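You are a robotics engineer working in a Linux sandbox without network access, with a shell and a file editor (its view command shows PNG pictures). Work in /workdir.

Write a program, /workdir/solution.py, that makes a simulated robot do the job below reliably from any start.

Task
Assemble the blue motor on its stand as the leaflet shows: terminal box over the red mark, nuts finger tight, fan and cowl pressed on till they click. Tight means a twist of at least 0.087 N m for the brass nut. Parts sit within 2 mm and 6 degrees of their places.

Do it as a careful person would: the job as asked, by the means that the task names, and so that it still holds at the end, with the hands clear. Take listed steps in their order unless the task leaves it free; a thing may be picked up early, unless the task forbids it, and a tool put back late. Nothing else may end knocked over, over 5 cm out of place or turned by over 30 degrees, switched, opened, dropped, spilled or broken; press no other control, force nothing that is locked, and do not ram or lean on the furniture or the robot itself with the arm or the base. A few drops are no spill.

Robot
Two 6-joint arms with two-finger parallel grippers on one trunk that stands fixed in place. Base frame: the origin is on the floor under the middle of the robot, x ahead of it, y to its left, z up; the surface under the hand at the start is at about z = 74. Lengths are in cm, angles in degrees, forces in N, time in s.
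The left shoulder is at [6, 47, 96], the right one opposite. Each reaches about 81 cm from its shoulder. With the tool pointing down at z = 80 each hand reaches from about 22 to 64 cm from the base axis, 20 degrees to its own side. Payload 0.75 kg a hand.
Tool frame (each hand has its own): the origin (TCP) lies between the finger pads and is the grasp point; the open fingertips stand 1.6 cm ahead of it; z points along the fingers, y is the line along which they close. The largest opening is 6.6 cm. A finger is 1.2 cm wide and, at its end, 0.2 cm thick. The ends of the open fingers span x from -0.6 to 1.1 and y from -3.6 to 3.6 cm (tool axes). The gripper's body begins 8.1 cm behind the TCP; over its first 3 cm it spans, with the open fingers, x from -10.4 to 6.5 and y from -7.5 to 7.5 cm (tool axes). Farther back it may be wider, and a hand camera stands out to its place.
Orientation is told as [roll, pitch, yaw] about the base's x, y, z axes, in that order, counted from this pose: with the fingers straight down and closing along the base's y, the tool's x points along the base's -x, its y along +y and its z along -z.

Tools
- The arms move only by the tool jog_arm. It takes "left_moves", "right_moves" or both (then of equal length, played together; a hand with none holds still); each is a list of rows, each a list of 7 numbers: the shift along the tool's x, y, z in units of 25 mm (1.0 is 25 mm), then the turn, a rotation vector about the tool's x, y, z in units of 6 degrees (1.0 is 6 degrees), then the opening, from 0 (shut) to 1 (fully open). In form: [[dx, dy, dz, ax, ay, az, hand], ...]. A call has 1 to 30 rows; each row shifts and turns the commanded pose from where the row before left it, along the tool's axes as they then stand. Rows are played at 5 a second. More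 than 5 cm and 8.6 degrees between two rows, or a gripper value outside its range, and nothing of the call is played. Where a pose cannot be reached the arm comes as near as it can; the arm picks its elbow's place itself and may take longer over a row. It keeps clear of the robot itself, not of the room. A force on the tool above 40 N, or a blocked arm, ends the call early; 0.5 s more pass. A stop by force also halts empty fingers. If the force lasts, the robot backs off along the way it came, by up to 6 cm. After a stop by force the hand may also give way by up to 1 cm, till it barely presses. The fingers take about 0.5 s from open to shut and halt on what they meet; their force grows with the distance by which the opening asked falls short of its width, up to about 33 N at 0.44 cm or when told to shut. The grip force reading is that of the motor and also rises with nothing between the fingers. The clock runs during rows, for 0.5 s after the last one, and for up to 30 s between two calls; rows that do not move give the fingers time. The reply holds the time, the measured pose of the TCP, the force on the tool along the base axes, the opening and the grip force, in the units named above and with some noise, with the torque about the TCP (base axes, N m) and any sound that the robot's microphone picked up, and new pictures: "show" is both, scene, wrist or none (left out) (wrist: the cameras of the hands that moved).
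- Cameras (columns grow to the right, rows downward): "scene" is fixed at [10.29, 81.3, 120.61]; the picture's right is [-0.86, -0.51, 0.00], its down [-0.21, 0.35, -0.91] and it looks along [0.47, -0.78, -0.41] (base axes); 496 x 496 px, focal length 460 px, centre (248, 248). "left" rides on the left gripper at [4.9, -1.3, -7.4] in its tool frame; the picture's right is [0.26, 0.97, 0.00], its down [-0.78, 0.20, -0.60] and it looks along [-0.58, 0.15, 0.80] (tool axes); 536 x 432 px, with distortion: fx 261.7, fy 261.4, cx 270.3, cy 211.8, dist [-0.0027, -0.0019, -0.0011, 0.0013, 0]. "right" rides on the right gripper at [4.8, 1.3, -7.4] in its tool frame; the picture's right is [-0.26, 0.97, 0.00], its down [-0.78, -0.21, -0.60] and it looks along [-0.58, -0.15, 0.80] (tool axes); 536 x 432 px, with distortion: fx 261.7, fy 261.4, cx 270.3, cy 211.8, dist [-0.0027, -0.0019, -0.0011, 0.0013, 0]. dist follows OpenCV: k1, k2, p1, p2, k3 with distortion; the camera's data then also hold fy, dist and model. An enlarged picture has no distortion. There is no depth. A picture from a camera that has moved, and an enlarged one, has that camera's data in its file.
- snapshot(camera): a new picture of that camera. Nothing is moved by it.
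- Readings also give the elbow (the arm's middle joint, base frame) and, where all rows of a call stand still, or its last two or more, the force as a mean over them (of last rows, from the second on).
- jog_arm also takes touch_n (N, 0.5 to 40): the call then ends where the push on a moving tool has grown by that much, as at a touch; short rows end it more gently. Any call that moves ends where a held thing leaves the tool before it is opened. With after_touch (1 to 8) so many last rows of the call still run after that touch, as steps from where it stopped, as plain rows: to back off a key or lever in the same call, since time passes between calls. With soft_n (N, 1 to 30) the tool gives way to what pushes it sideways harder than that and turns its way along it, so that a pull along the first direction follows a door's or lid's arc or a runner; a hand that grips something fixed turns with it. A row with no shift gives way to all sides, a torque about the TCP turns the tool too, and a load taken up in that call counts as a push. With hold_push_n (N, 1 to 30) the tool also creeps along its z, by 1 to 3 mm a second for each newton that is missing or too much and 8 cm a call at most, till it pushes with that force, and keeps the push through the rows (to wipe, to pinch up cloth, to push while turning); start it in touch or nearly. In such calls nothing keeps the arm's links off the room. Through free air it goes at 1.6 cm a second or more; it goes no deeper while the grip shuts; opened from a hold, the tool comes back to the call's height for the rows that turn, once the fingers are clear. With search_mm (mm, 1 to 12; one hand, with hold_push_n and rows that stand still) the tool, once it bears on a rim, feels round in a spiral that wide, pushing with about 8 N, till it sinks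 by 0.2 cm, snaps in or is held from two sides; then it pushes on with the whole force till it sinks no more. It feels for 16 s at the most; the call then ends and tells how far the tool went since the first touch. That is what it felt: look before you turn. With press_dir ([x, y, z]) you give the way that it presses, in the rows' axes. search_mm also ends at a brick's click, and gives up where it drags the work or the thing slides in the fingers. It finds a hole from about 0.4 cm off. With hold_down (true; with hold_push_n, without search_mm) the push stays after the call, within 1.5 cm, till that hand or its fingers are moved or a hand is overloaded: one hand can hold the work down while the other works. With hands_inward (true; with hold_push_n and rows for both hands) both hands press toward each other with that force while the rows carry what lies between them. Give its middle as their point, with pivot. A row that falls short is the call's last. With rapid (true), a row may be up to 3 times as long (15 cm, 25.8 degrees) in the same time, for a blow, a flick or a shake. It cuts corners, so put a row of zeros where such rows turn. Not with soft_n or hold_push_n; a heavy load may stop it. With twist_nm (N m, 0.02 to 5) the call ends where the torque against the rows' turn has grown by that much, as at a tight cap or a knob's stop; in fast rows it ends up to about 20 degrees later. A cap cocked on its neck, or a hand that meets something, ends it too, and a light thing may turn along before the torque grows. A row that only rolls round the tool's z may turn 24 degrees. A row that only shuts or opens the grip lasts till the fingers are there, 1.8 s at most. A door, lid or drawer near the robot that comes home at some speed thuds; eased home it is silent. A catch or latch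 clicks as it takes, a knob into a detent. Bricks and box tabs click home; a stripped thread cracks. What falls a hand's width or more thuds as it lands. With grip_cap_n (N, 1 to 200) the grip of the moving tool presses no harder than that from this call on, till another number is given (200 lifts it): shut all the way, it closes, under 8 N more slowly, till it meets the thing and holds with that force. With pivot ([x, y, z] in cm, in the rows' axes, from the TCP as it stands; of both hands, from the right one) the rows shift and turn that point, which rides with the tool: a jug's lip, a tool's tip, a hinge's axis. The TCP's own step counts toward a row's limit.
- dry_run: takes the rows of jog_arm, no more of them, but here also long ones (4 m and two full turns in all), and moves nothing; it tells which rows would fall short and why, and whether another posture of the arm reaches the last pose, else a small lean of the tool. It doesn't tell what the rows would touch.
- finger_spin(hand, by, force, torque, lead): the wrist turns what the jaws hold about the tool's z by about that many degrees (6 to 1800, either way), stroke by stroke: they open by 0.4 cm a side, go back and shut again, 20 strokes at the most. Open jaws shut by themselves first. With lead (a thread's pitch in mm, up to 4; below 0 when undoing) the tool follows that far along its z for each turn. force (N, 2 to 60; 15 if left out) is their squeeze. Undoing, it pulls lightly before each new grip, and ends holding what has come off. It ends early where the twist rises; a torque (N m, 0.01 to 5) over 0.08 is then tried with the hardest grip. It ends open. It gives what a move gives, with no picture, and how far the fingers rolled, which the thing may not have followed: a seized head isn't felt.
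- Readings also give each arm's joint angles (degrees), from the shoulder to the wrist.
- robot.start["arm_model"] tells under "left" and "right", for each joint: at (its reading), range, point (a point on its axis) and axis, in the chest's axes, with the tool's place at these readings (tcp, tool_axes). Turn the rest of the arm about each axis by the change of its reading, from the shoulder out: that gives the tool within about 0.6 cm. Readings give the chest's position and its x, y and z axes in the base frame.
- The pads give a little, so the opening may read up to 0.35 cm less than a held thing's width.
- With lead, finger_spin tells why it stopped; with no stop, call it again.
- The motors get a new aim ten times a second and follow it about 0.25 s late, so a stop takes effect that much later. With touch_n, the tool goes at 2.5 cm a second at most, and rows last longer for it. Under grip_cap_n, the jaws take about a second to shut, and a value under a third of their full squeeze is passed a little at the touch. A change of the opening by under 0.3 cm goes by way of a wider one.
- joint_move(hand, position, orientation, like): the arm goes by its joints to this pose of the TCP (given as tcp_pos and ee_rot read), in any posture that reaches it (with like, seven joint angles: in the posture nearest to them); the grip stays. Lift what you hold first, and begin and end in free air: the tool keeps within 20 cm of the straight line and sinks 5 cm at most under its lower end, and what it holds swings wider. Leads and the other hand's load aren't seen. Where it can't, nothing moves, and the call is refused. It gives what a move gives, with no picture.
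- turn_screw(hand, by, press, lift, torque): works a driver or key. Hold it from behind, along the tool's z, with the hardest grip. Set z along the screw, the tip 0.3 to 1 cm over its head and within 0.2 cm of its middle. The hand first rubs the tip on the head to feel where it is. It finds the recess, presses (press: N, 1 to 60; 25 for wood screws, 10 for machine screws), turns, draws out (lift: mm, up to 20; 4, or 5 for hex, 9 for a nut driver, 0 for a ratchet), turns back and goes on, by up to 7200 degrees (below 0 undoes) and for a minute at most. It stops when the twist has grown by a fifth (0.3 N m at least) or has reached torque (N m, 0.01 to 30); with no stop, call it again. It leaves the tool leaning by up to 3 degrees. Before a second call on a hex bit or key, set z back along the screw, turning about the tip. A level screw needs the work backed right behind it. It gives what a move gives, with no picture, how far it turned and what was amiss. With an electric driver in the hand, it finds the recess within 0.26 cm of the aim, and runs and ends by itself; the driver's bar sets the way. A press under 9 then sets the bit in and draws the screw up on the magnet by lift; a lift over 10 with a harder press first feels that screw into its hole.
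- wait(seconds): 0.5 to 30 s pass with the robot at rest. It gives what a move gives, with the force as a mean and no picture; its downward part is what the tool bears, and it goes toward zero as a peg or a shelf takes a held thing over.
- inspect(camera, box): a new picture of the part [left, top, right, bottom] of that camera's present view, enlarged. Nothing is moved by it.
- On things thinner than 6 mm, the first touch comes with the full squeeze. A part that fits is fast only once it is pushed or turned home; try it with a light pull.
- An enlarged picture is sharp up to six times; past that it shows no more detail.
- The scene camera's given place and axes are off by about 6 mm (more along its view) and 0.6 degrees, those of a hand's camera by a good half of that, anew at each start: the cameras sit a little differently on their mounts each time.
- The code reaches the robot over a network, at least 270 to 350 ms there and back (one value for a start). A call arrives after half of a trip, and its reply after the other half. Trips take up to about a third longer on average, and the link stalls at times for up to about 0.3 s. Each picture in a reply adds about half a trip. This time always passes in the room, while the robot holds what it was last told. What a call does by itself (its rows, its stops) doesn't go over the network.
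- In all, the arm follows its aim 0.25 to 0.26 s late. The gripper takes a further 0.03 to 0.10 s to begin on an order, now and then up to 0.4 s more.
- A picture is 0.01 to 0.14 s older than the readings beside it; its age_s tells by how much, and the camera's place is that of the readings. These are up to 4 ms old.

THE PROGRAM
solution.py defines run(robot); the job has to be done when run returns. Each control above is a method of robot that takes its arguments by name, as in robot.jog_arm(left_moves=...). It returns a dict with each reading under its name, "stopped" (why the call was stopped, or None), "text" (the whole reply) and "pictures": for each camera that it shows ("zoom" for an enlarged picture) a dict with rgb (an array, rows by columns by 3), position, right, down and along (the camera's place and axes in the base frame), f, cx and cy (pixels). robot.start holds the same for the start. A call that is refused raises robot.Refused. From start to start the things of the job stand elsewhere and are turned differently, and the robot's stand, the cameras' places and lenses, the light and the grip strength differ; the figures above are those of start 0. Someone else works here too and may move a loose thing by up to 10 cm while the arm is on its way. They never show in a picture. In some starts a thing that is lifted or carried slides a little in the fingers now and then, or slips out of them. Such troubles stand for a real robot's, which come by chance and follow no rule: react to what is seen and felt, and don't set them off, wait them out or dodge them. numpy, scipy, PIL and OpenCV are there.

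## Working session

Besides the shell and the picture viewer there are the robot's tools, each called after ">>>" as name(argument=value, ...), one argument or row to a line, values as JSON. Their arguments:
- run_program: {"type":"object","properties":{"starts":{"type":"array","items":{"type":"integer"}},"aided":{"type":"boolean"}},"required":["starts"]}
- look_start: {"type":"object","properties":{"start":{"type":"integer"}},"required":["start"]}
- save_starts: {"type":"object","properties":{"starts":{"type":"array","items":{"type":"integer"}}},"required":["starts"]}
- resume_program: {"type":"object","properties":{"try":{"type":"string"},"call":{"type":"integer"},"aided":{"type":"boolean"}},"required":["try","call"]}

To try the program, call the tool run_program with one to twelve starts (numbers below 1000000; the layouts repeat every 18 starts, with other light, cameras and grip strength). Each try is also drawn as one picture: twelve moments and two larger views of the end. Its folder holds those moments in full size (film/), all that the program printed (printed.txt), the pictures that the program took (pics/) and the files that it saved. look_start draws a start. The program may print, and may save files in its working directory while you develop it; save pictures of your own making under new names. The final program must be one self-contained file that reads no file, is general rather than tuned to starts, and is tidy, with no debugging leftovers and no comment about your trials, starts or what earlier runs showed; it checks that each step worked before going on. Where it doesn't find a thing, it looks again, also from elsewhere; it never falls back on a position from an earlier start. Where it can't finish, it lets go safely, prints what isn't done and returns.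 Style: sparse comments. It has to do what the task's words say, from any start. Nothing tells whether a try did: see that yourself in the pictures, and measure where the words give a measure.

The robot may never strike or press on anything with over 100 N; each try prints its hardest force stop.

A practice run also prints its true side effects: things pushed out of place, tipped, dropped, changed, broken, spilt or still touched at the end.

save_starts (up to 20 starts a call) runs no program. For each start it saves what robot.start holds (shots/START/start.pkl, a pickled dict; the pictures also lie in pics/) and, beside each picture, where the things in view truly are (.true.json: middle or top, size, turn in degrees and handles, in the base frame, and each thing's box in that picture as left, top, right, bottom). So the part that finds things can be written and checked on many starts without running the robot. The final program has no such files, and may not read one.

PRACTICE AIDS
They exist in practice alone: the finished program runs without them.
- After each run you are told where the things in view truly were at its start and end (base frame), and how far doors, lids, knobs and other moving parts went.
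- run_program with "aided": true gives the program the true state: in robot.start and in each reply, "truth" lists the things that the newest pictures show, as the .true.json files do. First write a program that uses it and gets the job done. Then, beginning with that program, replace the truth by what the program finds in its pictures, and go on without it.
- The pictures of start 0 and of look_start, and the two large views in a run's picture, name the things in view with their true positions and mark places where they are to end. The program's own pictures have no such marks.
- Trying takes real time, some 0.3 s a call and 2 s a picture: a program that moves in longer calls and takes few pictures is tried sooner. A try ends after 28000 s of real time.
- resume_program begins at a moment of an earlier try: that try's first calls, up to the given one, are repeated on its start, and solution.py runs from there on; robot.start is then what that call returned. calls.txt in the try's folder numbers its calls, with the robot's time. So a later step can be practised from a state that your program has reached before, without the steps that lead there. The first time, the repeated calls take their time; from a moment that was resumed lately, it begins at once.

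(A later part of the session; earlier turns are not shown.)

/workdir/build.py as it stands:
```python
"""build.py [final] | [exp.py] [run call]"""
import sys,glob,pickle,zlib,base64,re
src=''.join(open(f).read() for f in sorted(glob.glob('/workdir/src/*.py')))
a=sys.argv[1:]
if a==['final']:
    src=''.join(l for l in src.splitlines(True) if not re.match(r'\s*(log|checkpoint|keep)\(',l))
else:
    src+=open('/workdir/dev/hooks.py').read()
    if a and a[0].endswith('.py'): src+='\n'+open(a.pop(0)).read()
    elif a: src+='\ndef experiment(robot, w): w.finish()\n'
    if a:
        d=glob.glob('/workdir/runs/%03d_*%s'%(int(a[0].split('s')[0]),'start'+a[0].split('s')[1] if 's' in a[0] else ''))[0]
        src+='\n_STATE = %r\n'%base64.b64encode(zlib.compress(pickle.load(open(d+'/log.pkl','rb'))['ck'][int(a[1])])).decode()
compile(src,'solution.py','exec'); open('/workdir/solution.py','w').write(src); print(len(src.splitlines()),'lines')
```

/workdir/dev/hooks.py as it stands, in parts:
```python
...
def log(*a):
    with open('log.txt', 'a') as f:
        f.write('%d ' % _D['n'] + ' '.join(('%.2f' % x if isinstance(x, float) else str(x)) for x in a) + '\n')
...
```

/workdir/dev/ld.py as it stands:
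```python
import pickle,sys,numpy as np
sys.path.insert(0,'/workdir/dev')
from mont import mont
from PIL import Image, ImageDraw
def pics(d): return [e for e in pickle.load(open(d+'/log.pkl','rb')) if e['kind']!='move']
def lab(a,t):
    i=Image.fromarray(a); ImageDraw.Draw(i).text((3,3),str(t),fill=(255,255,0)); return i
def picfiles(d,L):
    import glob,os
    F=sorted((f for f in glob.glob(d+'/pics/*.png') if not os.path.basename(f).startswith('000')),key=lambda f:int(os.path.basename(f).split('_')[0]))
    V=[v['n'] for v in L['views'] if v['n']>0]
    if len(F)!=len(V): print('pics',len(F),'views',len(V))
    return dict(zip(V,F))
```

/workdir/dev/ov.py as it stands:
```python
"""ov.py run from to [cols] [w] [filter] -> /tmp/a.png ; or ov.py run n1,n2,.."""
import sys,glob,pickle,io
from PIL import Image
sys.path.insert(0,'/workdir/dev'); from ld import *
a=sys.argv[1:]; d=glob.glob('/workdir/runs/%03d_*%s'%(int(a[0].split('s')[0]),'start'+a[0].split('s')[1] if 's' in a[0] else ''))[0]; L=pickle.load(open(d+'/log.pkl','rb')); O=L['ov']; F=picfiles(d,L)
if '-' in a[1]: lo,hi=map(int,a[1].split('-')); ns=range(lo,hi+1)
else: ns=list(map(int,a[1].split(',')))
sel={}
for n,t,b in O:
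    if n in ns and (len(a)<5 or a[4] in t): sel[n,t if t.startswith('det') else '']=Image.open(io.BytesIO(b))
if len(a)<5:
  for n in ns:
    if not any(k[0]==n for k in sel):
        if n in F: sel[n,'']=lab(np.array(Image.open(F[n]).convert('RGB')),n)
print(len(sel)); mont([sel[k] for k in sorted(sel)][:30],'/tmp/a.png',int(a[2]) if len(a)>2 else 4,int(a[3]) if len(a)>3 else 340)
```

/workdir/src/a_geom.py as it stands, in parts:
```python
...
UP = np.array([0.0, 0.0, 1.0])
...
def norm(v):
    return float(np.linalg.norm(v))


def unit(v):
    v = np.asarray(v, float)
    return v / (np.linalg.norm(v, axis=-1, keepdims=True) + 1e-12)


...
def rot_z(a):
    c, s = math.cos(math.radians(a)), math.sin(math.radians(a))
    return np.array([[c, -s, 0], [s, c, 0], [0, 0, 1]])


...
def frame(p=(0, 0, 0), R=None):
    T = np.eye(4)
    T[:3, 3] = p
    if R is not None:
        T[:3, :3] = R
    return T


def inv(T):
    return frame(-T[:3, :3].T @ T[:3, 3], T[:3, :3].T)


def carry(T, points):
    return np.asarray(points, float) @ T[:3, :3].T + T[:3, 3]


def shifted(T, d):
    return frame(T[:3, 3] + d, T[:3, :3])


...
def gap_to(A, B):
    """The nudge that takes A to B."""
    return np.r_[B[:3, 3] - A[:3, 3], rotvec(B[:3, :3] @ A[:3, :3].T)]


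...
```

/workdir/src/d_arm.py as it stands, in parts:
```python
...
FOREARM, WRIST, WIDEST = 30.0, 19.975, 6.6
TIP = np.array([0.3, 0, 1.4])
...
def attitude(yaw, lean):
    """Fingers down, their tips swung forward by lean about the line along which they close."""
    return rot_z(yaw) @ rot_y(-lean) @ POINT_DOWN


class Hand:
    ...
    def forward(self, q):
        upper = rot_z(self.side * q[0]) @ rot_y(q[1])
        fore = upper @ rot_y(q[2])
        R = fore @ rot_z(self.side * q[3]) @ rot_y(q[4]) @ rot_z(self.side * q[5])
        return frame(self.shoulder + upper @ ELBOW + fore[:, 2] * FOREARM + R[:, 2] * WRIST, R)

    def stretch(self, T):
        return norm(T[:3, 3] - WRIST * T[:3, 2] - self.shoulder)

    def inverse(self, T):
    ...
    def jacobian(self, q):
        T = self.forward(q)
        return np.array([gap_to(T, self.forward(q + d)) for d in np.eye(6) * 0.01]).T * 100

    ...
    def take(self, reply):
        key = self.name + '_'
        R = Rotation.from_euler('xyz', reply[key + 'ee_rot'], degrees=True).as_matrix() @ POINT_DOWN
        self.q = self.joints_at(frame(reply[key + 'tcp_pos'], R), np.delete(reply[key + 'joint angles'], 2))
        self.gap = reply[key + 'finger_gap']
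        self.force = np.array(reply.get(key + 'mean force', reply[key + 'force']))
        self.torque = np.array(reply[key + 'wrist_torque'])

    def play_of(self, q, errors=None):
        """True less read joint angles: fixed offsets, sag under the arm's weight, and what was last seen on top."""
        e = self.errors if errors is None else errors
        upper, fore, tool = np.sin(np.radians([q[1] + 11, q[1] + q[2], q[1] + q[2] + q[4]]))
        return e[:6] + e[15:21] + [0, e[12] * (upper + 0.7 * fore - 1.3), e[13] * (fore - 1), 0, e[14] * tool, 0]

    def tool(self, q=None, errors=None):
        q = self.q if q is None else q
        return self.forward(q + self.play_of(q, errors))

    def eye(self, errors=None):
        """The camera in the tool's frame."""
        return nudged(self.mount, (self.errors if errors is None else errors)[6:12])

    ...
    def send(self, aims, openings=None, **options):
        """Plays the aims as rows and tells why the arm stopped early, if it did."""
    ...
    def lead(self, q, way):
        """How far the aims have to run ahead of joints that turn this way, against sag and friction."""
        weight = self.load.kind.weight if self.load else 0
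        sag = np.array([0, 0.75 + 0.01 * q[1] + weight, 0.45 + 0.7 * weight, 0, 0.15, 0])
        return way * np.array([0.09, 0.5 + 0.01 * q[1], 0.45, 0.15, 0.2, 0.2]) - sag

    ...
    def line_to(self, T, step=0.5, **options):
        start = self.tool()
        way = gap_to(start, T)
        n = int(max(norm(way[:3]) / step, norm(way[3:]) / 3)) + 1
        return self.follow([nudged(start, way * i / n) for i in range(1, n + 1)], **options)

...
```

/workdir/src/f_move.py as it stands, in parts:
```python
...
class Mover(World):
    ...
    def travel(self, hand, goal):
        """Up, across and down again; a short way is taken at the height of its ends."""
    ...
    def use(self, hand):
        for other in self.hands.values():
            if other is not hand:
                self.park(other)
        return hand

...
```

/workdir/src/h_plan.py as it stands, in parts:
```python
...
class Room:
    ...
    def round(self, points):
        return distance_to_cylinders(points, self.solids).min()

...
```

```bash
cd /workdir && cut -c1-200 runs/015_start4/log.txt; python dev/ov.py 15 1-46 5 300
```

```text
0 plan 2.63 left 0.12
2 sees spacer ring 0.96 0.98 1.00
2   fit left spacer 0.96/1.00 d [-0.03  0.03 -0.06 -0.04 -0.06  0.02]
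4 sees spacer ring 0.86 0.98 1.00
4   fit left spacer 0.86/1.00 d [ 0.01 -0.09 -0.06 -0.15  0.12 -0.09]
5    off [-0.05  0.03 -0.39] [0.1 0.2 0.1]
6    off [-0.04 -0.12 -0.16] [-0.   1.8 -0.1]
7    off [-0.08  0.02 -0.1 ] [ 0.4  2.4 -0. ]
8    off [-0.03  0.   -0.03] [ 0.4  2.7 -0.2]
8 at grasp [-0.03  0.01 -0.03  0.37  2.67 -0.22]
9 gap 2.38 for 2.50
11   fit left spacer 0.88/0.80 d [-0.01  0.04  0.01 -0.66  0.03 -0.  ]
11 take True [0.06 0.04 0.02 0.31 2.78 0.09]
11 {'name': 'rotor', 'centre': [45.7, 30.3, 80.7], 'size': [4.0, 4.0, 13.5], 'yaw': -137.0, 'tilt': 0, 'foot_top_z': [74.0, 87.5]}
13   fit left spacer 0.94/0.80 stand 0.78/0.38 d [ 0.04  0.04  0.05  1.2  -0.12  0.04]
13    off [ 0.14  0.12 -0.26] [-1.3 -0.   0.5]
14    off [ 0.07  0.02 -0.02] [-1.2  0.6 -0.5]
15    off [0.04 0.04 0.09] [-1.1  0.7  0.3]
16   fit left spacer 0.90/0.79 stand 0.72/0.38 d [-0.01  0.01 -0.    0.15 -0.04  0.02]
16    off [0.09 0.01 0.1 ] [-1.2  0.7  0.2]
17    off [0.05 0.04 0.1 ] [-1.1  0.8 -0.1]
18 === CK hover real 21 cpu 1 clock 157.20
19 down [ 0.09 -0.13  1.08  0.76 -1.3  -0.05] [ 3.8 -3.3 -0.2]
20   fit left spacer 0.88/0.78 stand 0.62/0.17 d [-0.01  0.    0.01 -0.04  0.16 -0.  ]
23   fit left spacer 0.93/0.80 stand 0.64/0.22 d [ 0.06 -0.02 -0.01  0.7   1.17 -0.01]
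23 placed [-0.08  0.03 -0.02 -0.7  -1.17 -0.  ]
24 === CK placed real 26 cpu 1 clock 165.60
24 plan 4.30 left 0.13
26 sees bearing 0.91 0.98 1.00
26   fit left bearin 0.91/1.00 d [-0.01  0.1   0.04 -0.02 -0.14  0.29]
28 sees bearing 0.88 0.98 1.00
28   fit left bearin 0.88/1.00 d [-0.07 -0.12 -0.1   0.04  0.03  1.73]
29    off [-0.07 -0.09 -0.3 ] [ 0.   0.2 -0.1]
30    off [ 0.09 -0.01 -0.07] [ 0.4  0.6 -0.4]
30 at grasp [ 0.07 -0.05 -0.07  0.43  0.6  -0.37]
31 gap 2.44 for 2.60
33   fit left bearin 0.91/0.83 d [ 0.04  0.   -0.01 -0.03 -0.46  0.01]
33 take True [-0.13  0.02  0.08 -0.48  0.38  0.35]
33 {'name': 'rotor', 'centre': [45.7, 30.3, 80.7], 'size': [4.0, 4.0, 13.5], 'yaw': -137.0, 'tilt': 0, 'foot_top_z': [74.0, 87.5]}
35   fit left bearin 0.96/0.82 stand 0.77/0.35 spacer 0.65/0.13 d [-0.01  0.06  0.03  0.14  0.08  0.  ]
35    off [ 0.21  0.17 -0.18] [ 0.1 -0.2  0.4]
36    off [-0.    0.05 -0.18] [ 0.   0.5 -0.6]
37    off [-0.05 -0.05 -0.15] [-0.1  0.8  0.1]
38    off [0.02 0.02 0.02] [0.  0.7 0.3]
39   fit left bearin 0.95/0.82 stand 0.77/0.35 spacer 0.55/0.12 d [ 0.    0.   -0.01 -0.08 -0.17  0.  ]
39    off [ 0.06 -0.03  0.02] [0.2 0.9 0.2]
40 === CK hover real 44 cpu 2 clock 195.20
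41 down [ 0.01 -0.12  0.35 -0.94 -1.5  -0.24] [ 4.9 -4.2  0.4]
42   fit left bearin 0.93/0.81 stand 0.63/0.15 spacer 0.87/0.08 d [-0.03  0.01  0.02  0.2   0.72 -0.01]
45   fit left bearin 0.96/0.95 stand 0.64/0.18 d [-0.   -0.    0.06  0.38 -0.1   0.  ]
45 placed [ 0.   -0.    0.06 -0.38  0.1   0.01]
46 === CK placed real 50 cpu 2 clock 204.50
46 END real 50 cpu 2 clock 204.50
14
```

View /tmp/a.png

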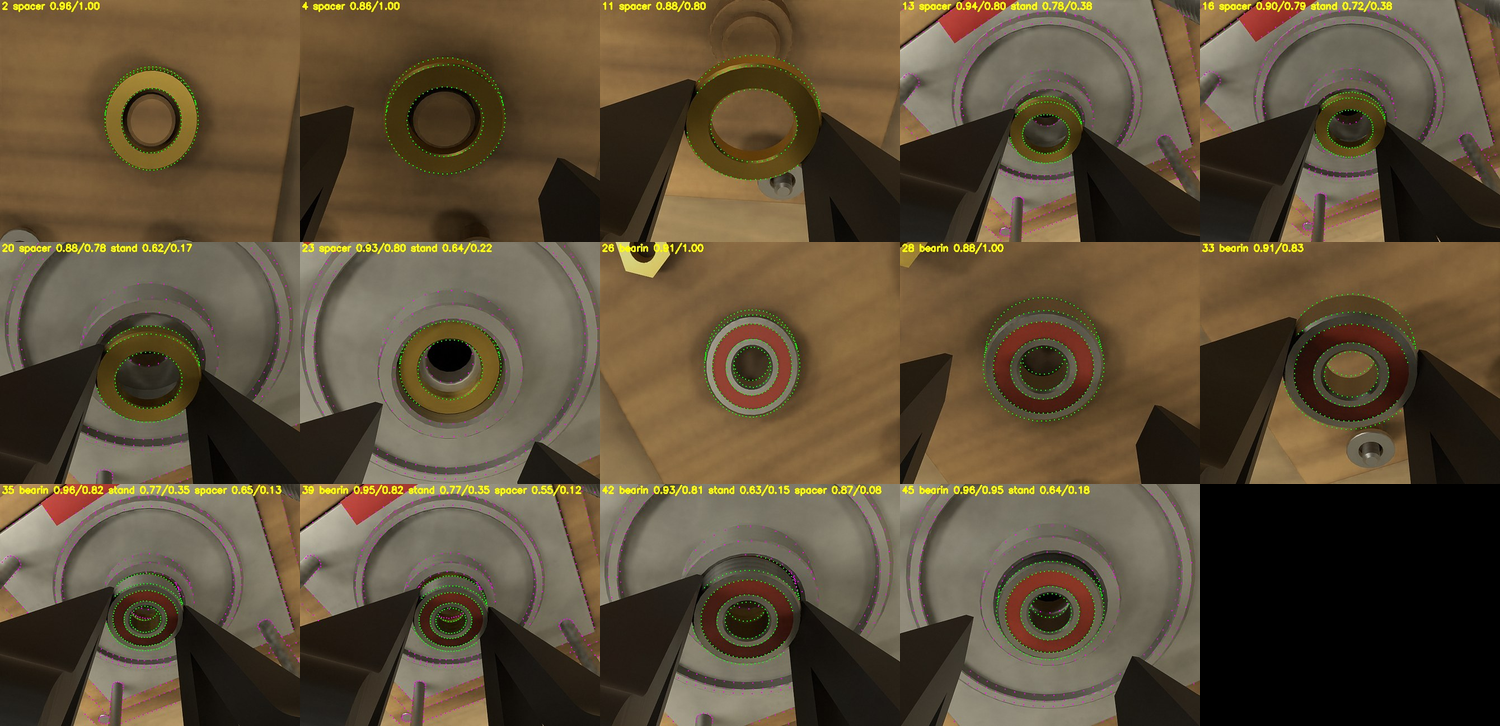

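```bash
cd /workdir && cat > dev/x5.py <<'E'
def sunk(h, point, z):
    q = h.q.copy()
    for _ in range(3):
        p = carry(h.tool(q), point); q[1] += math.degrees((p[2] - z) / norm(p[:2] - h.shoulder[:2]))
    return q
def trim(h, point, shift, turn, kick, wig):
    J = h.jacobian(h.q + h.play_of(h.q))
    J[:3] += np.radians(np.cross(J[3:].T, h.tool()[:3, :3] @ point)).T
    step = np.r_[0, 0, 0, np.linalg.solve(J[[0, 1, 5], 3:], np.r_[shift[:2], turn])]
    way = np.where(np.abs(step) > 0.05, np.sign(step), h.way)
    aim = h.inverse(h.aim) + step + kick * (h.lead(h.q, way) - h.lead(h.q, h.way)); h.way = way
    h.send([h.forward(aim + np.eye(6)[5] * wig), h.forward(aim)])
def experiment(robot, w):
    for h in w.hands.values(): h.way = np.zeros(6)
    h = w.use(w.hands['left']); rng = np.random.default_rng(1); Z = rot_z(41)
    for T0 in (frame([44, 14, 92], attitude(-41, 0)), frame([54, 4, 93], attitude(-30, 25)), frame([48, 8, 91.5], attitude(-10, 5))) * 4:
        T = shifted(T0, rng.uniform(-.5, .5, 3)); w.travel(h, shifted(T, UP * 4)); h.line_to(shifted(T, UP * .6)); goal = carry(T, TIP)
        def err(): return goal - carry(h.tool(sunk(h, TIP, goal[2])), TIP)
        es = []
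        for k in range(8):
            e = err(); es.append((Z @ e)[:2])
            if norm(e) < 0.04: break
            trim(h, TIP, 0.7 * e, 0, 0.5, 0)
        log('trim', *es)
        q0 = h.q.copy(); n = rng.choice([1, 1, 4])
        for k in range(n):
            a = h.inverse(h.aim); h.send([h.forward(a + np.eye(6)[1] * 0.1 * i) for i in range(1, 8 // n + 1)])
            log('  sink', (Z @ err())[:2], h.q - q0, 'z %.2f' % (carry(h.tool(), TIP)[2] - goal[2]), 'lag', h.inverse(h.aim) - h.q)
E
python build.py dev/x5.py 8 61
```

```text
1428 lines
```

>>> resume_program(
  try="008_start4",
  call=61,
)

```text
start 4: the program ran to its end; ended at 316 s after 117 calls; force stops 0; side effects: none; picture: runs/016_start4/film.png
truly, at the start (base frame, cm): rotor middle [45.7, 30.3, 80.7], turned -137.0 degrees; spacer ring middle [32.2, 43.7, 75.9], turned -78.0 degrees; ball bearing middle [33.0, 37.7, 75.4], turned -78.0 degrees; ball bearing middle [34.2, 31.8, 75.4], turned -78.0 degrees; stator middle [45.7, -6.6, 77.3], turned 56.0 degrees; end shield middle [28.5, 10.2, 75.1], turned -34.0 degrees; run capacitor middle [28.4, -4.9, 76.6], turned 180.0 degrees; tie rod washer middle [35.7, 45.6, 76.0], turned -78.0 degrees; tie rod washer middle [36.7, 40.9, 76.0], turned -78.0 degrees; tie rod washer middle [37.6, 36.2, 76.0], turned -78.0 degrees; tie rod washer middle [38.6, 31.5, 76.0], turned -78.0 degrees; cooling fan middle [51.1, 41.8, 75.0], turned -102.0 degrees; fan cowl middle [54.4, -25.3, 76.1], turned -66.0 degrees; brass nut middle [27.9, 44.0, 75.5], turned -78.0 degrees; brass nut middle [28.8, 39.3, 75.5], turned -61.0 degrees; brass nut middle [29.8, 34.6, 75.5], turned -44.0 degrees
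truly, at the end (base frame, cm): rotor middle [45.7, 30.3, 80.7], turned -137.0 degrees; spacer ring middle [32.2, 43.7, 75.9], turned -78.0 degrees; ball bearing middle [33.0, 37.7, 75.4], turned -78.0 degrees; ball bearing middle [34.2, 31.8, 75.4], turned -78.0 degrees; stator middle [45.7, -6.6, 77.3], turned 56.0 degrees; end shield middle [28.5, 10.2, 75.1], turned -34.0 degrees; run capacitor middle [28.4, -4.9, 76.6], turned 180.0 degrees; tie rod washer middle [35.7, 45.6, 76.0], turned -78.0 degrees; tie rod washer middle [36.7, 40.9, 76.0], turned -78.0 degrees; tie rod washer middle [37.6, 36.2, 76.0], turned -78.0 degrees; tie rod washer middle [38.6, 31.5, 76.0], turned -78.0 degrees; cooling fan middle [51.1, 41.8, 75.0], turned -102.0 degrees; fan cowl middle [54.4, -25.3, 76.1], turned -66.0 degrees; brass nut middle [27.9, 44.0, 75.5], turned -78.0 degrees; brass nut middle [28.8, 39.3, 75.5], turned -61.0 degrees; brass nut middle [29.8, 34.6, 75.5], turned -44.0 degrees
```

```bash
cd /workdir && cut -c1-200 runs/016_start4/log.txt
```

```text
3 trim [ 0.03 -0.06] [-0.03 -0.01]
4   sink [0.02 0.04] [-0.02  0.11  0.07  0.19  0.04 -0.06] z 0.23 lag [ 0.1  -0.39 -0.14 -0.02 -0.11  0.26]
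5   sink [0.06 0.08] [ 0.02  0.18  0.18  0.19  0.02 -0.02] z 0.11 lag [ 0.06 -0.27 -0.25 -0.02 -0.1   0.22]
6   sink [0.12 0.04] [-0.01  0.28  0.64  0.17 -0.33 -0.06] z -0.21 lag [ 0.1  -0.17 -0.71 -0.01  0.25  0.26]
7   sink [0.13 0.05] [-0.01  0.39  0.71  0.17 -0.4  -0.05] z -0.35 lag [ 0.09 -0.08 -0.78 -0.    0.32  0.26]
13 trim [ 0.17 -0.07] [0.07 0.09] [-0.02 -0.04] [0.11 0.04] [-0.02  0.02]
14   sink [-0.07 -0.01] [-0.02 -0.01 -0.16 -0.04 -0.02 -0.02] z 0.95 lag [ 0.05 -1.51 -0.49 -0.03 -0.27  0.19]
15   sink [-0.13 -0.01] [-0.03 -0.04 -0.17 -0.03 -0.18  0.05] z 1.00 lag [ 0.06 -1.29 -0.49 -0.04 -0.1   0.12]
16   sink [-0.14  0.03] [-0.02 -0.03 -0.23  0.07 -0.16  0.02] z 1.03 lag [ 0.05 -1.09 -0.43 -0.15 -0.13  0.15]
17   sink [-0.06  0.02] [ 0.   -0.05 -0.33 -0.01  0.18  0.15] z 1.08 lag [ 0.03 -0.87 -0.32 -0.06 -0.47  0.02]
27 trim [0.18 0.09] [0.09 0.11] [-0.02 -0.11] [-0.02 -0.07] [-0.03 -0.07] [0.07 0.1 ] [0.03 0.1 ] [-0.11 -0.02]
28   sink [ 0.15 -0.03] [ 0.    0.02 -0.04 -0.    0.    0.  ] z -0.24 lag [ 0.04 -0.65 -0.46  0.06 -0.32  0.22]
29   sink [0.13 0.03] [ 0.01  0.19 -0.28  0.13  0.14 -0.01] z -0.28 lag [ 0.03 -0.61 -0.23 -0.07 -0.46  0.22]
30   sink [0.07 0.04] [ 0.    0.2  -0.25  0.16 -0.03  0.08] z -0.31 lag [ 0.03 -0.42 -0.26 -0.1  -0.29  0.14]
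31   sink [0.08 0.03] [ 0.01  0.65 -0.45  0.12  0.18  0.01] z -0.65 lag [ 0.03 -0.68 -0.06 -0.06 -0.5   0.21]
38 trim [ 0.11 -0.05] [ 0.12 -0.07] [ 0.05 -0.03] [ 0.05 -0.02] [ 0.05 -0.02] [-0.02 -0.01]
39   sink [-0.04 -0.  ] [-0.02  0.04 -0.07  0.09  0.03 -0.04] z 0.20 lag [ 0.04 -0.46 -0.07  0.19 -0.72 -0.19]
40   sink [-0.15 -0.01] [-0.    0.01  0.06  0.02 -0.43 -0.02] z 0.16 lag [ 0.02 -0.23 -0.21  0.26 -0.26 -0.2 ]
41   sink [-0.2  0. ] [ 0.    0.05  0.24  0.03 -0.77 -0.03] z 0.03 lag [ 0.01 -0.07 -0.39  0.24  0.08 -0.19]
42   sink [-0.22  0.08] [ 0.01  0.41  0.25  0.23 -0.83 -0.37] z -0.29 lag [ 0.01 -0.23 -0.4   0.05  0.14  0.15]
48 trim [0.08 0.12] [0.1  0.15] [ 0.02 -0.13] [ 0.02 -0.04] [ 0.03 -0.01]
49   sink [ 0.04 -0.01] [-0.03 -0.09 -0.35  0.1   0.34 -0.1 ] z 0.65 lag [ 0.01 -1.19 -0.36  0.1  -0.48 -0.09]
59 trim [0.13 0.21] [0.08 0.09] [0.04 0.08] [0.04 0.08] [ 0.   -0.19] [-0.05 -0.04] [-0.06 -0.01] [0.07 0.01]
60   sink [0.07 0.04] [-0.    0.23  0.18  0.15 -0.1  -0.  ] z -0.57 lag [-0.08 -0.26 -0.71  0.05 -0.18 -0.06]
70 trim [0.08 0.02] [0.09 0.05] [ 0.09 -0.07] [ 0.09 -0.08] [ 0.04 -0.07] [-0.06  0.1 ] [-0.07 -0.02] [-0.06 -0.01]
71   sink [ 0.08 -0.01] [ 0.01 -0.01  0.15 -0.01  0.05  0.01] z 0.01 lag [-0.03 -0.49 -0.41  0.06 -0.13  0.05]
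72   sink [ 0.09 -0.01] [ 0.01 -0.01  0.22 -0.01  0.01  0.01] z -0.02 lag [-0.03 -0.28 -0.47  0.06 -0.09  0.05]
73   sink [ 0.09 -0.01] [ 0.01  0.02  0.28 -0.01 -0.08  0.01] z -0.08 lag [-0.03 -0.11 -0.53  0.06 -0.    0.06]
74   sink [ 0.11 -0.01] [ 0.01  0.02  0.72 -0.   -0.52 -0.  ] z -0.31 lag [-0.03  0.08 -0.98  0.06  0.43  0.07]
84 trim [0.13 0.4 ] [0.11 0.07] [0.01 0.08] [0.   0.07] [ 0.   -0.07] [ 0.01 -0.07] [ 0.02 -0.08] [ 0.02 -0.08]
85   sink [-0.01  0.08] [-0.    0.06 -0.15  0.47  0.04 -0.03] z 0.84 lag [-0.21 -1.57 -0.58  0.05 -0.31 -0.02]
86   sink [-0.03  0.07] [-0.01  0.03 -0.22  0.46  0.04 -0.04] z 0.93 lag [-0.21 -1.33 -0.5   0.07 -0.32 -0.01]
87   sink [-0.09  0.08] [-0.02  0.02 -0.23  0.52 -0.13 -0.08] z 0.97 lag [-0.19 -1.13 -0.49  0.01 -0.15  0.02]
88   sink [-0.04  0.08] [-0.02 -0.04 -0.32  0.54  0.08 -0.09] z 1.06 lag [-0.19 -0.87 -0.4  -0.01 -0.36  0.04]
92 trim [0.01 0.12] [0.01 0.12] [ 0.02 -0.01]
93   sink [ 0.17 -0.04] [-0.01 -0.07  0.36 -0.01  0.09  0.  ] z 0.53 lag [-0.03 -1.21 -0.37 -0.09 -0.34  0.18]
102 trim [0.18 0.17] [0.18 0.08] [-0.1  -0.04] [-0.09 -0.04] [-0.07 -0.04] [0.12 0.  ] [-0.    0.05] [-0.03  0.01]
103   sink [-0.   -0.05] [ 0.06  0.22  0.13 -0.31 -0.08  0.02] z -0.18 lag [-0.19  0.05 -0.66  0.01  0.17  0.02]
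109 trim [0.12 0.25] [0.03 0.12] [0.09 0.01] [ 0.09 -0.01] [-0.01 -0.01]
110   sink [-0.04 -0.01] [ 0.01  0.01 -0.09 -0.02 -0.01  0.01] z 1.12 lag [-0.17 -1.55 -0.23 -0.09 -0.58  0.04]
111   sink [-0.08 -0.01] [-0.02  0.05  0.55  0.   -0.7  -0.05] z 0.75 lag [-0.14 -1.39 -0.86 -0.11  0.11  0.1 ]
112   sink [-0.02 -0.03] [-0.01 -0.03  0.95 -0.07 -0.85  0.01] z 0.58 lag [-0.15 -1.11 -1.26 -0.03  0.26  0.03]
113   sink [-0.06 -0.04] [-0.02  0.03  0.8  -0.09 -0.84 -0.01] z 0.62 lag [-0.14 -0.97 -1.12 -0.02  0.25  0.05]
116 trim [0.06 0.17] [0.02 0.01]
117   sink [0.14 0.01] [-0.02 -0.06  0.7   0.08 -0.32 -0.1 ] z 0.47 lag [-0.13 -1.26 -0.43  0.2  -0.29  0.12]
117 END real 85 cpu 1 clock 315.80
```

```bash
cd /workdir && cat > dev/x5.py <<'E'
def experiment(robot, w):
    for h in w.hands.values(): h.way = np.zeros(6)
    h = w.use(w.hands['left']); rng = np.random.default_rng(1); Z = rot_z(41)
    for T in (frame([44, 14, 92], attitude(-41, 0)), frame([48, 8, 91.5], attitude(-10, 5))):
        w.travel(h, shifted(T, UP * 4)); h.line_to(T); goal = carry(T, TIP); A = h.aim.copy()
        for name in ('hop', 'spiral', 'roll', 'still'):
            es = []; ls = []
            for k in range(10):
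                d = np.zeros(3) if k < 4 else rng.uniform(-.15, .15, 3) * [1, 1, 0]; B = shifted(A, d)
                if name == 'hop': aims = [shifted(B, UP * z) for z in (1.5, 3, 3, 2.4, 1.8, 1.2, 0.8, 0.4, 0, 0)]
                if name == 'spiral': aims = [shifted(B, rot_z(90 * i)[:, 0] * r) for i, r in enumerate(np.linspace(0.6, 0, 13))]
                if name == 'roll': aims = [B @ frame(R=rot_z(a)) for a in (4, -4, 4, -4, 4, 0)]
                if name == 'still': aims = [B] * 10
                h.send(aims); es.append(Z @ (carry(h.tool(), TIP) - goal - d)); ls.append(h.inverse(h.aim) - h.q)
            log(name, 'sd same', np.std(es[1:4], 0), 'sd all', np.std(es[1:], 0), 'lag sd', np.std(ls[1:], 0), 'mean', np.mean(ls[1:], 0)); log(np.array(es).T)
E
python build.py dev/x5.py 8 61
```

```text
1415 lines
```

>>> resume_program(
  try="008_start4",
  call=61,
)

```text
start 4: the program ran to its end; ended at 368 s after 84 calls; force stops 0; side effects: none; picture: runs/017_start4/film.png
truly, at the start (base frame, cm): rotor middle [45.7, 30.3, 80.7], turned -137.0 degrees; spacer ring middle [32.2, 43.7, 75.9], turned -78.0 degrees; ball bearing middle [33.0, 37.7, 75.4], turned -78.0 degrees; ball bearing middle [34.2, 31.8, 75.4], turned -78.0 degrees; stator middle [45.7, -6.6, 77.3], turned 56.0 degrees; end shield middle [28.5, 10.2, 75.1], turned -34.0 degrees; run capacitor middle [28.4, -4.9, 76.6], turned 180.0 degrees; tie rod washer middle [35.7, 45.6, 76.0], turned -78.0 degrees; tie rod washer middle [36.7, 40.9, 76.0], turned -78.0 degrees; tie rod washer middle [37.6, 36.2, 76.0], turned -78.0 degrees; tie rod washer middle [38.6, 31.5, 76.0], turned -78.0 degrees; cooling fan middle [51.1, 41.8, 75.0], turned -102.0 degrees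; fan cowl middle [54.4, -25.3, 76.1], turned -66.0 degrees; brass nut middle [27.9, 44.0, 75.5], turned -78.0 degrees; brass nut middle [28.8, 39.3, 75.5], turned -61.0 degrees; brass nut middle [29.8, 34.6, 75.5], turned -44.0 degrees
truly, at the end (base frame, cm): rotor middle [45.7, 30.3, 80.7], turned -137.0 degrees; spacer ring middle [32.2, 43.7, 75.9], turned -78.0 degrees; ball bearing middle [33.0, 37.7, 75.4], turned -78.0 degrees; ball bearing middle [34.2, 31.8, 75.4], turned -78.0 degrees; stator middle [45.7, -6.6, 77.3], turned 56.0 degrees; end shield middle [28.5, 10.2, 75.1], turned -34.0 degrees; run capacitor middle [28.4, -4.9, 76.6], turned 180.0 degrees; tie rod washer middle [35.7, 45.6, 76.0], turned -78.0 degrees; tie rod washer middle [36.7, 40.9, 76.0], turned -78.0 degrees; tie rod washer middle [37.6, 36.2, 76.0], turned -78.0 degrees; tie rod washer middle [38.6, 31.5, 76.0], turned -78.0 degrees; cooling fan middle [51.1, 41.8, 75.0], turned -102.0 degrees; fan cowl middle [54.4, -25.3, 76.1], turned -66.0 degrees; brass nut middle [27.9, 44.0, 75.5], turned -78.0 degrees; brass nut middle [28.8, 39.3, 75.5], turned -61.0 degrees; brass nut middle [29.8, 34.6, 75.5], turned -44.0 degrees
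```

```bash
cd /workdir && cut -c1-200 runs/017_start4/log.txt
```

```text
12 hop sd same [0.03 0.   0.04] sd all [0.07 0.05 0.21] lag sd [0.06 0.21 0.22 0.01 0.1  0.06] mean [ 0.   -0.58  0.28  0.13 -0.6   0.1 ]
12 [[ 0.01 -0.   -0.02  0.04 -0.06 -0.    0.07  0.07 -0.13  0.13]
 [ 0.02  0.03  0.03  0.04 -0.08 -0.01 -0.    0.08  0.02  0.13]
 [ 0.05  0.02 -0.06  0.01 -0.31 -0.01  0.04 -0.4  -0.55  0.  ]]
22 spiral sd same [0.02 0.03 0.03] sd all [0.07 0.04 0.12] lag sd [0.05 0.1  0.29 0.01 0.18 0.05] mean [ 0.08 -1.38  0.62  0.17 -0.81  0.24]
22 [[-0.11 -0.05 -0.07 -0.09  0.05  0.    0.02  0.13  0.11  0.04]
 [ 0.09  0.07  0.08  0.14  0.15  0.05  0.15  0.16  0.06  0.07]
 [-0.8  -0.76 -0.76 -0.83 -0.62 -0.78 -0.57 -0.56 -0.47 -0.68]]
32 roll sd same [0.02 0.   0.07] sd all [0.04 0.05 0.12] lag sd [0.03 0.2  0.17 0.07 0.21 0.11] mean [ 0.15 -1.62  1.05 -0.   -1.05  0.34]
32 [[ 0.08  0.1   0.13  0.07  0.13  0.11  0.1   0.17  0.15  0.03]
 [ 0.14  0.12  0.12  0.12  0.21  0.15  0.09  0.06  0.05  0.07]
 [-0.66 -0.66 -0.74 -0.55 -0.77 -0.8  -0.62 -0.63 -0.74 -0.4 ]]
42 still sd same [0.02 0.02 0.01] sd all [0.05 0.1  0.04] lag sd [0.11 0.16 0.24 0.04 0.14 0.13] mean [ 0.18 -1.48  1.05  0.02 -1.09  0.13]
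42 [[ 0.18  0.16  0.14  0.11  0.1   0.11  0.07  0.13  0.19  0.  ]
 [ 0.08  0.08  0.09  0.12  0.27  0.03  0.33  0.04  0.18  0.15]
 [-0.47 -0.5  -0.52 -0.52 -0.53 -0.54 -0.54 -0.6  -0.62 -0.5 ]]
54 hop sd same [0.03 0.01 0.09] sd all [0.06 0.05 0.19] lag sd [0.06 0.16 0.26 0.03 0.12 0.06] mean [ 0.12 -2.93  1.91  0.01 -1.5   0.13]
54 [[ 0.15  0.3   0.27  0.23  0.16  0.23  0.21  0.26  0.3   0.13]
 [ 0.14  0.11  0.12  0.12  0.07  0.14 -0.05  0.1   0.09  0.06]
 [ 0.16  0.59  0.38  0.48  0.17  0.07  0.06  0.16  0.46  0.1 ]]
64 spiral sd same [0.05 0.04 0.13] sd all [0.05 0.06 0.16] lag sd [0.06 0.16 0.26 0.02 0.14 0.05] mean [ 0.11 -2.12  1.39 -0.04 -1.17  0.07]
64 [[ 0.19  0.26  0.15  0.24  0.22  0.2   0.2   0.24  0.33  0.28]
 [-0.04  0.02  0.1   0.01 -0.03 -0.02  0.13  0.11  0.05  0.09]
 [ 0.57  1.09  0.77  0.91  0.92  0.77  0.59  0.57  0.94  0.72]]
74 roll sd same [0.03 0.01 0.1 ] sd all [0.08 0.06 0.41] lag sd [0.06 0.29 0.29 0.03 0.23 0.09] mean [ 0.14 -2.23  1.6   0.01 -1.22  0.39]
74 [[ 0.3   0.38  0.41  0.35  0.27  0.23  0.17  0.21  0.21  0.28]
 [ 0.09  0.08  0.09  0.1   0.06  0.23  0.1   0.05 -0.    0.14]
 [ 0.97  1.23  1.04  0.99  1.46  0.35  0.94  0.15  0.47  0.59]]
84 still sd same [0.01 0.   0.01] sd all [0.02 0.09 0.17] lag sd [0.09 0.12 0.14 0.03 0.11 0.12] mean [ 0.11 -2.08  1.3   0.08 -1.05  0.31]
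84 [[ 0.25  0.24  0.24  0.22  0.24  0.24  0.23  0.27  0.29  0.26]
 [ 0.11  0.11  0.11  0.1   0.23  0.15 -0.08  0.01  0.05  0.16]
 [ 0.6   0.61  0.63  0.63  0.68  0.74  0.92  0.96  1.01  1.06]]
84 END real 124 cpu 1 clock 367.60
```

```bash
cd /workdir && sed -n '1,5p;12,14p;22,24p;42,47p' runs/017_start4/moves.txt | cut -c1-200; sed -n '62,66p' runs/017_start4/calls.txt | cut -c1-900
```

```text
1 l rows 16 tcp [44.07 13.94 96.07] lag [ 0.09 -0.39 -0.51 -0.16 -0.14  0.2 ] q [40. 31. 64.  2. 84. -3.] gap 6.60 F [-8.  7. -2.] M [-0.2  -0.08 -0.01] 
2 l rows 10 tcp [44.01 14.07 91.99] lag [ 0.09 -0.29  0.05  0.02 -0.51  0.28] q [40. 32. 70.  2. 77. -3.] gap 6.60 F [ 1. -1.  2.] M [0.08 0.19 0.02] 
3 l rows 10 tcp [44.02 14.01 92.05] lag [ 0.04 -0.36  0.28  0.04 -0.67  0.12] q [40. 32. 69.  2. 77. -3.] gap 6.60 F [2. 0. 2.] M [0.1  0.18 0.03] 
4 l rows 10 tcp [44.01 14.01 92.01] lag [ 0.   -0.36  0.22  0.13 -0.62  0.07] q [40. 32. 69.  2. 77. -3.] gap 6.60 F [1. 1. 3.] M [ 0.1   0.2  -0.03] 
5 l rows 10 tcp [44.   14.03 91.93] lag [ 0.   -0.41  0.15  0.13 -0.56  0.07] q [40. 32. 69.  2. 77. -3.] gap 6.60 F [ 1. -1.  3.] M [0.09 0.13 0.01] 
12 l rows 10 tcp [44.16 13.9  92.  ] lag [ 0.12 -0.62  0.64  0.12 -0.75  0.2 ] q [40. 33. 69.  2. 78. -3.] gap 6.60 F [1. 0. 3.] M [ 0.07  0.21 -0.02] 
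13 l rows 13 tcp [43.99 14.12 91.19] lag [ 0.07 -1.18  0.01  0.16 -0.4   0.24] q [40. 33. 70.  2. 77. -3.] gap 6.60 F [ 0. -1. -1.] M [-0.07 -0.02  0.  ] 
14 l rows 13 tcp [44.02 14.07 91.23] lag [ 0.05 -1.27  0.24  0.15 -0.53  0.22] q [40. 33. 69.  2. 77. -3.] gap 6.60 F [-3.  3. -1.] M [-0.16 -0.15  0.  ] 
22 l rows 13 tcp [44.18 14.04 91.31] lag [ 0.04 -1.57  0.92  0.19 -1.08  0.18] q [40. 34. 69.  2. 78. -3.] gap 6.60 F [-1.  0. -0.] M [ 0.   -0.03  0.  ] 
23 l rows 6 tcp [44.17 14.03 91.33] lag [ 0.16 -1.66  1.11  0.07 -1.19  0.43] q [40. 34. 68.  2. 78. -3.] gap 6.60 F [-0.  0. -1.] M [-0.1  -0.03  0.03] 
24 l rows 6 tcp [44.17 14.01 91.34] lag [ 0.17 -1.62  1.06 -0.03 -1.09  0.36] q [40. 33. 69.  2. 78. -3.] gap 6.60 F [ 1.  0. -0.] M [-0.08  0.03  0.01] 
42 l rows 10 tcp [44.25 13.99 91.5 ] lag [ 0.18 -1.09  0.46  0.05 -0.72  0.07] q [40. 33. 68.  2. 78. -3.] gap 6.60 F [-5.  4. -1.] M [-0.11 -0.06 -0.01] 
43 l rows 9 tcp [48.34  7.92 95.57] lag [ 0.29 -1.9   2.35 -0.22 -1.67  0.65] q [43. 49. 33. -1. 93. 30.] gap 6.60 F [-10.  10.  -3.] M [-0.2  -0.11 -0.03] 
44 l rows 10 tcp [48.23  8.02 91.59] lag [ 0.22 -2.8   1.32 -0.02 -1.14  0.14] q [43. 47. 43. -1. 84. 31.] gap 6.60 F [ 13. -11.   1.] M [ 0.1   0.19 -0.04] 
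45 l rows 10 tcp [48.21  8.   91.66] lag [ 0.19 -2.75  1.37 -0.01 -1.21  0.11] q [43. 47. 43. -1. 84. 31.] gap 6.60 F [ 9. -8. -0.] M [ 0.08  0.2  -0.02] 
46 l rows 10 tcp [48.29  7.89 92.09] lag [ 0.16 -2.74  2.15 -0.02 -1.62  0.11] q [43. 47. 43. -1. 85. 31.] gap 6.60 F [10. -9.  1.] M [ 0.09  0.2  -0.02] 
47 l rows 10 tcp [48.28  7.92 91.88] lag [ 0.17 -2.82  1.91  0.01 -1.44  0.1 ] q [43. 47. 43. -1. 84. 31.] gap 6.60 F [ 11. -11.   1.] M [ 0.11  0.14 -0.03] 
62 130.4 s jog_arm
63 133.3 s jog_arm
64 136.2 s jog_arm
65 139.1 s jog_arm
66 142.1 s jog_arm
```

```bash
cd /workdir && cat > /tmp/h.py <<'E'
exec(open('/workdir/dev/off.py').read())
import re
txt=open('/workdir/runs/017_start4/log.txt').read()
E=[np.array([float(x) for x in re.findall(r'-?\d+\.\d*',b)]).reshape(3,10).T for b in re.findall(r'\[\[.*?\]\]',txt,re.S)]
rng=np.random.default_rng(1); Z=rot_z(41); last=np.zeros(3)
X=[];Y=[]
for i,e in enumerate(E):
    D=np.array([np.zeros(3) if k<4 else rng.uniform(-.15,.15,3)*[1,1,0] for k in range(10)])
    if i%4>1: continue
    P=e@Z+D
    for k in range(4,10):
        print(i,'cmd',(D[k]-D[k-1])[:2],'got',(P[k]-P[k-1])[:2],' tool-frame cmd',(Z@(D[k]-D[k-1]))[:2],'got',(Z@(P[k]-P[k-1]))[:2]); X.append(D[k]-D[k-1]); Y.append(P[k]-P[k-1])
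X=np.array(X)[:,:2];Y=np.array(Y)[:,:2]
for g in (1e-4,.05,.1,.125,.15,.2,.25,.3): print(g,np.std(Y-np.round(X/g)*g,0).round(3).tolist())
E
python /tmp/h.py
```

```text
0 cmd [0.   0.14] got [-0.15  0.11]  tool-frame cmd [-0.09  0.1 ] got [-0.19 -0.02]
0 cmd [ 0.13 -0.19] got [ 0.22 -0.18]  tool-frame cmd [ 0.22 -0.06] got [0.28 0.01]
0 cmd [-0.04  0.03] got [ 0.02 -0.01]  tool-frame cmd [-0.05 -0.  ] got [0.02 0.01]
0 cmd [-0.24  0.1 ] got [-0.19  0.16]  tool-frame cmd [-0.25 -0.08] got [-0.25  0.  ]
0 cmd [0.09 0.01] got [-0.1  0.1]  tool-frame cmd [0.06 0.07] got [-0.14  0.01]
0 cmd [ 0.04 -0.2 ] got [ 0.31 -0.28]  tool-frame cmd [ 0.16 -0.12] got [ 0.42 -0.01]
1 cmd [-0.09 -0.07] got [ 0.02 -0.16]  tool-frame cmd [-0.02 -0.11] got [ 0.12 -0.1 ]
1 cmd [0.02 0.07] got [-0.08  0.02]  tool-frame cmd [-0.03  0.07] got [-0.08 -0.03]
1 cmd [0.2  0.07] got [0.29 0.13]  tool-frame cmd [0.11 0.19] got [0.13 0.29]
1 cmd [-0.21 -0.17] got [-0.12 -0.23]  tool-frame cmd [-0.04 -0.26] got [ 0.07 -0.25]
1 cmd [ 0.07 -0.01] got [-0.01 -0.08]  tool-frame cmd [0.06 0.04] got [ 0.04 -0.06]
1 cmd [0.08 0.15] got [0.03 0.2 ]  tool-frame cmd [-0.04  0.16] got [-0.11  0.17]
4 cmd [ 0.12 -0.02] got [ 0.03 -0.01]  tool-frame cmd [0.1  0.06] got [0.03 0.01]
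4 cmd [-0.26  0.08] got [-0.16  0.08]  tool-frame cmd [-0.25 -0.11] got [-0.18 -0.04]
4 cmd [0.24 0.06] got [ 0.1  -0.07]  tool-frame cmd [0.14 0.21] got [0.12 0.02]
4 cmd [-0.17 -0.04] got [-0.04  0.05]  tool-frame cmd [-0.11 -0.14] got [-0.06  0.01]
4 cmd [ 0.18 -0.21] got [ 0.2  -0.25]  tool-frame cmd [ 0.27 -0.04] got [ 0.31 -0.05]
4 cmd [-0.2   0.09] got [-0.35  0.18]  tool-frame cmd [-0.21 -0.06] got [-0.38 -0.09]
5 cmd [ 0.06 -0.1 ] got [ 0.02 -0.11]  tool-frame cmd [ 0.11 -0.04] got [ 0.09 -0.08]
5 cmd [-0.21  0.03] got [-0.21  0.05]  tool-frame cmd [-0.17 -0.12] got [-0.19 -0.11]
5 cmd [0.03 0.11] got [0.13 0.22]  tool-frame cmd [-0.05  0.1 ] got [-0.05  0.25]
5 cmd [0.19 0.01] got [ 0.2  -0.04]  tool-frame cmd [0.14 0.13] got [0.18 0.11]
5 cmd [ 0.04 -0.01] got [ 0.07 -0.11]  tool-frame cmd [0.04 0.02] got [ 0.13 -0.04]
5 cmd [-0.16 -0.03] got [-0.17  0.04]  tool-frame cmd [-0.1  -0.12] got [-0.15 -0.08]
0.0001 [0.109, 0.067]
0.05 [0.105, 0.073]
0.1 [0.118, 0.071]
0.125 [0.119, 0.071]
0.15 [0.132, 0.073]
0.2 [0.103, 0.08]
0.25 [0.105, 0.099]
0.3 [0.127, 0.101]
```

```bash
cd /workdir && cat > dev/x5.py <<'E'
def experiment(robot, w):
    for h in w.hands.values(): h.way = np.zeros(6)
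    h = w.use(w.hands['left']); Z = rot_z(41)
    T = frame([44, 14, 94], attitude(-41, 0)); w.travel(h, T)
    def series(name, rows, n):
        T0 = h.tool(); es = []
        for k in range(n):
            h.take(robot.jog_arm(left_moves=rows)); es.append(gap_to(np.eye(4), inv(T0) @ h.tool()))
        log(name, 'expected', np.sum(rows, 0)[:6] * n * [2.5, 2.5, 2.5, 6, 6, 6]); log(np.array(es).T[[0, 1, 2, 4, 5]])
    series('rows', [[0, 0.004, 0, 0, 0, 0.004, 1]] * 30, 5)
    series('calls y', [[0, 0.01, 0, 0, 0, 0, 1]], 24)
    series('calls x', [[0.01, 0, 0, 0, 0, 0, 1]], 24)
    log(robot.dry_run(left_moves=[[0.1, 0, 0, 0, 0, 0, 1]])['text'])
E
python build.py dev/x5.py 8 61
```

```text
1413 lines
```

>>> resume_program(
  try="008_start4",
  call=61,
)

```text
start 4: the program ran to its end; ended at 218 s after 55 calls; force stops 0; side effects: none; picture: runs/018_start4/film.png
truly, at the start (base frame, cm): rotor middle [45.7, 30.3, 80.7], turned -137.0 degrees; spacer ring middle [32.2, 43.7, 75.9], turned -78.0 degrees; ball bearing middle [33.0, 37.7, 75.4], turned -78.0 degrees; ball bearing middle [34.2, 31.8, 75.4], turned -78.0 degrees; stator middle [45.7, -6.6, 77.3], turned 56.0 degrees; end shield middle [28.5, 10.2, 75.1], turned -34.0 degrees; run capacitor middle [28.4, -4.9, 76.6], turned 180.0 degrees; tie rod washer middle [35.7, 45.6, 76.0], turned -78.0 degrees; tie rod washer middle [36.7, 40.9, 76.0], turned -78.0 degrees; tie rod washer middle [37.6, 36.2, 76.0], turned -78.0 degrees; tie rod washer middle [38.6, 31.5, 76.0], turned -78.0 degrees; cooling fan middle [51.1, 41.8, 75.0], turned -102.0 degrees; fan cowl middle [54.4, -25.3, 76.1], turned -66.0 degrees; brass nut middle [27.9, 44.0, 75.5], turned -78.0 degrees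; brass nut middle [28.8, 39.3, 75.5], turned -61.0 degrees; brass nut middle [29.8, 34.6, 75.5], turned -44.0 degrees
truly, at the end (base frame, cm): rotor middle [45.7, 30.3, 80.7], turned -137.0 degrees; spacer ring middle [32.2, 43.7, 75.9], turned -78.0 degrees; ball bearing middle [33.0, 37.7, 75.4], turned -78.0 degrees; ball bearing middle [34.2, 31.8, 75.4], turned -78.0 degrees; stator middle [45.7, -6.6, 77.3], turned 56.0 degrees; end shield middle [28.5, 10.2, 75.1], turned -34.0 degrees; run capacitor middle [28.4, -4.9, 76.6], turned 180.0 degrees; tie rod washer middle [35.7, 45.6, 76.0], turned -78.0 degrees; tie rod washer middle [36.7, 40.9, 76.0], turned -78.0 degrees; tie rod washer middle [37.6, 36.2, 76.0], turned -78.0 degrees; tie rod washer middle [38.6, 31.5, 76.0], turned -78.0 degrees; cooling fan middle [51.1, 41.8, 75.0], turned -102.0 degrees; fan cowl middle [54.4, -25.3, 76.1], turned -66.0 degrees; brass nut middle [27.9, 44.0, 75.5], turned -78.0 degrees; brass nut middle [28.8, 39.3, 75.5], turned -61.0 degrees; brass nut middle [29.8, 34.6, 75.5], turned -44.0 degrees
```

```bash
cd /workdir && cut -c1-300 runs/018_start4/log.txt
```

```text
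6 rows expected [0.  1.5 0.  0.  0.  3.6]
6 [[-0.07 -0.03 -0.03 -0.12 -0.15]
 [ 0.29  0.57  0.97  1.19  1.44]
 [ 0.09  0.14  0.08  0.11  0.06]
 [-0.09  0.04  0.1  -0.1   0.02]
 [ 0.3   0.8   1.38  1.8   2.79]]
30 calls y expected [0.  0.6 0.  0.  0.  0. ]
30 [[ 0.01 -0.   -0.    0.01  0.01  0.02  0.02  0.02  0.01  0.02  0.01  0.01  0.01  0.01  0.02  0.03  0.04  0.04  0.04  0.04  0.05  0.05  0.06  0.06]
 [ 0.01  0.01  0.08  0.09  0.09  0.19  0.2   0.2   0.21  0.22  0.22  0.29  0.3   0.3   0.31  0.39  0.48  0.48  0.49  0.49  0.5   0.5   0.56  0.56]
 [ 0.01  0.02  0.02  0.03  0.04  0.07  0.09  0.09  0.1   0.1   0.1   0.08  0.09  0.09  0.1   0.1   0.11  0.11  0.12  0.13  0.14  0.14  0.16  0.16]
 [ 0.01  0.01  0.    0.01  0.01  0.03  0.04  0.04  0.04  0.04  0.04  0.03  0.03  0.03  0.04  0.05  0.05  0.05  0.06  0.06  0.06  0.05  0.05  0.05]
 [-0.   -0.    0.    0.    0.    0.    0.    0.    0.   -0.   -0.   -0.   -0.   -0.   -0.   -0.   -0.   -0.   -0.   -0.   -0.   -0.    0.01  0.01]]
54 calls x expected [0.6 0.  0.  0.  0.  0. ]
54 [[-0.01 -0.01 -0.01 -0.02 -0.01  0.    0.01  0.01  0.04  0.06  0.07  0.09  0.11  0.12  0.16  0.16  0.19  0.2   0.21  0.21  0.21  0.34  0.34  0.35]
 [ 0.01  0.01  0.01  0.02  0.02  0.03  0.04  0.03  0.04  0.04  0.04  0.04  0.05  0.05  0.05  0.05  0.05  0.06  0.06  0.06  0.07  0.09  0.08  0.09]
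 [-0.01 -0.02 -0.02 -0.02 -0.01 -0.01 -0.    0.01  0.06  0.09  0.1   0.17  0.2   0.21  0.26  0.27  0.29  0.3   0.3   0.31  0.32  0.44  0.44  0.43]
 [ 0.    0.01  0.    0.    0.02  0.08  0.09  0.09  0.1   0.17  0.18  0.2   0.27  0.28  0.3   0.3   0.39  0.39  0.39  0.39  0.39  0.68  0.67  0.61]
 [-0.   -0.   -0.   -0.   -0.   -0.01 -0.01 -0.01 -0.   -0.01 -0.   -0.   -0.   -0.    0.01  0.01  0.01  0.01  0.01  0.01  0.01  0.    0.01  0.01]]
55 every row is in reach
55 END real 44 cpu 1 clock 217.20
```

```bash
cd /workdir && cat > dev/x5.py <<'E'
def experiment(robot, w):
    for h in w.hands.values(): h.way = np.zeros(6)
    h = w.use(w.hands['left']); Z = rot_z(41)
    T = frame([44, 14, 94], attitude(-41, 0)); w.travel(h, T)
    u = h.aim[:3, :3].T @ unit(h.aim[:3, 3] - WRIST * h.aim[:3, 2] - h.shoulder)
    rows = [[*(u * (60.2 - h.stretch(h.aim)) / 2.5), 0, 0, 0, 1]] + [[*(u * 0.1 / 2.5), 0, 0, 0, 1]] * 20
    rep = robot.dry_run(left_moves=rows); log(rep['text']); log(list(rep))
    rep = robot.jog_arm(left_moves=[[0.1, 0, 0, 0, 0, 0, 1]]); log(rep['text']); log(list(rep))
E
python build.py dev/x5.py 8 61
```

```text
1408 lines
```

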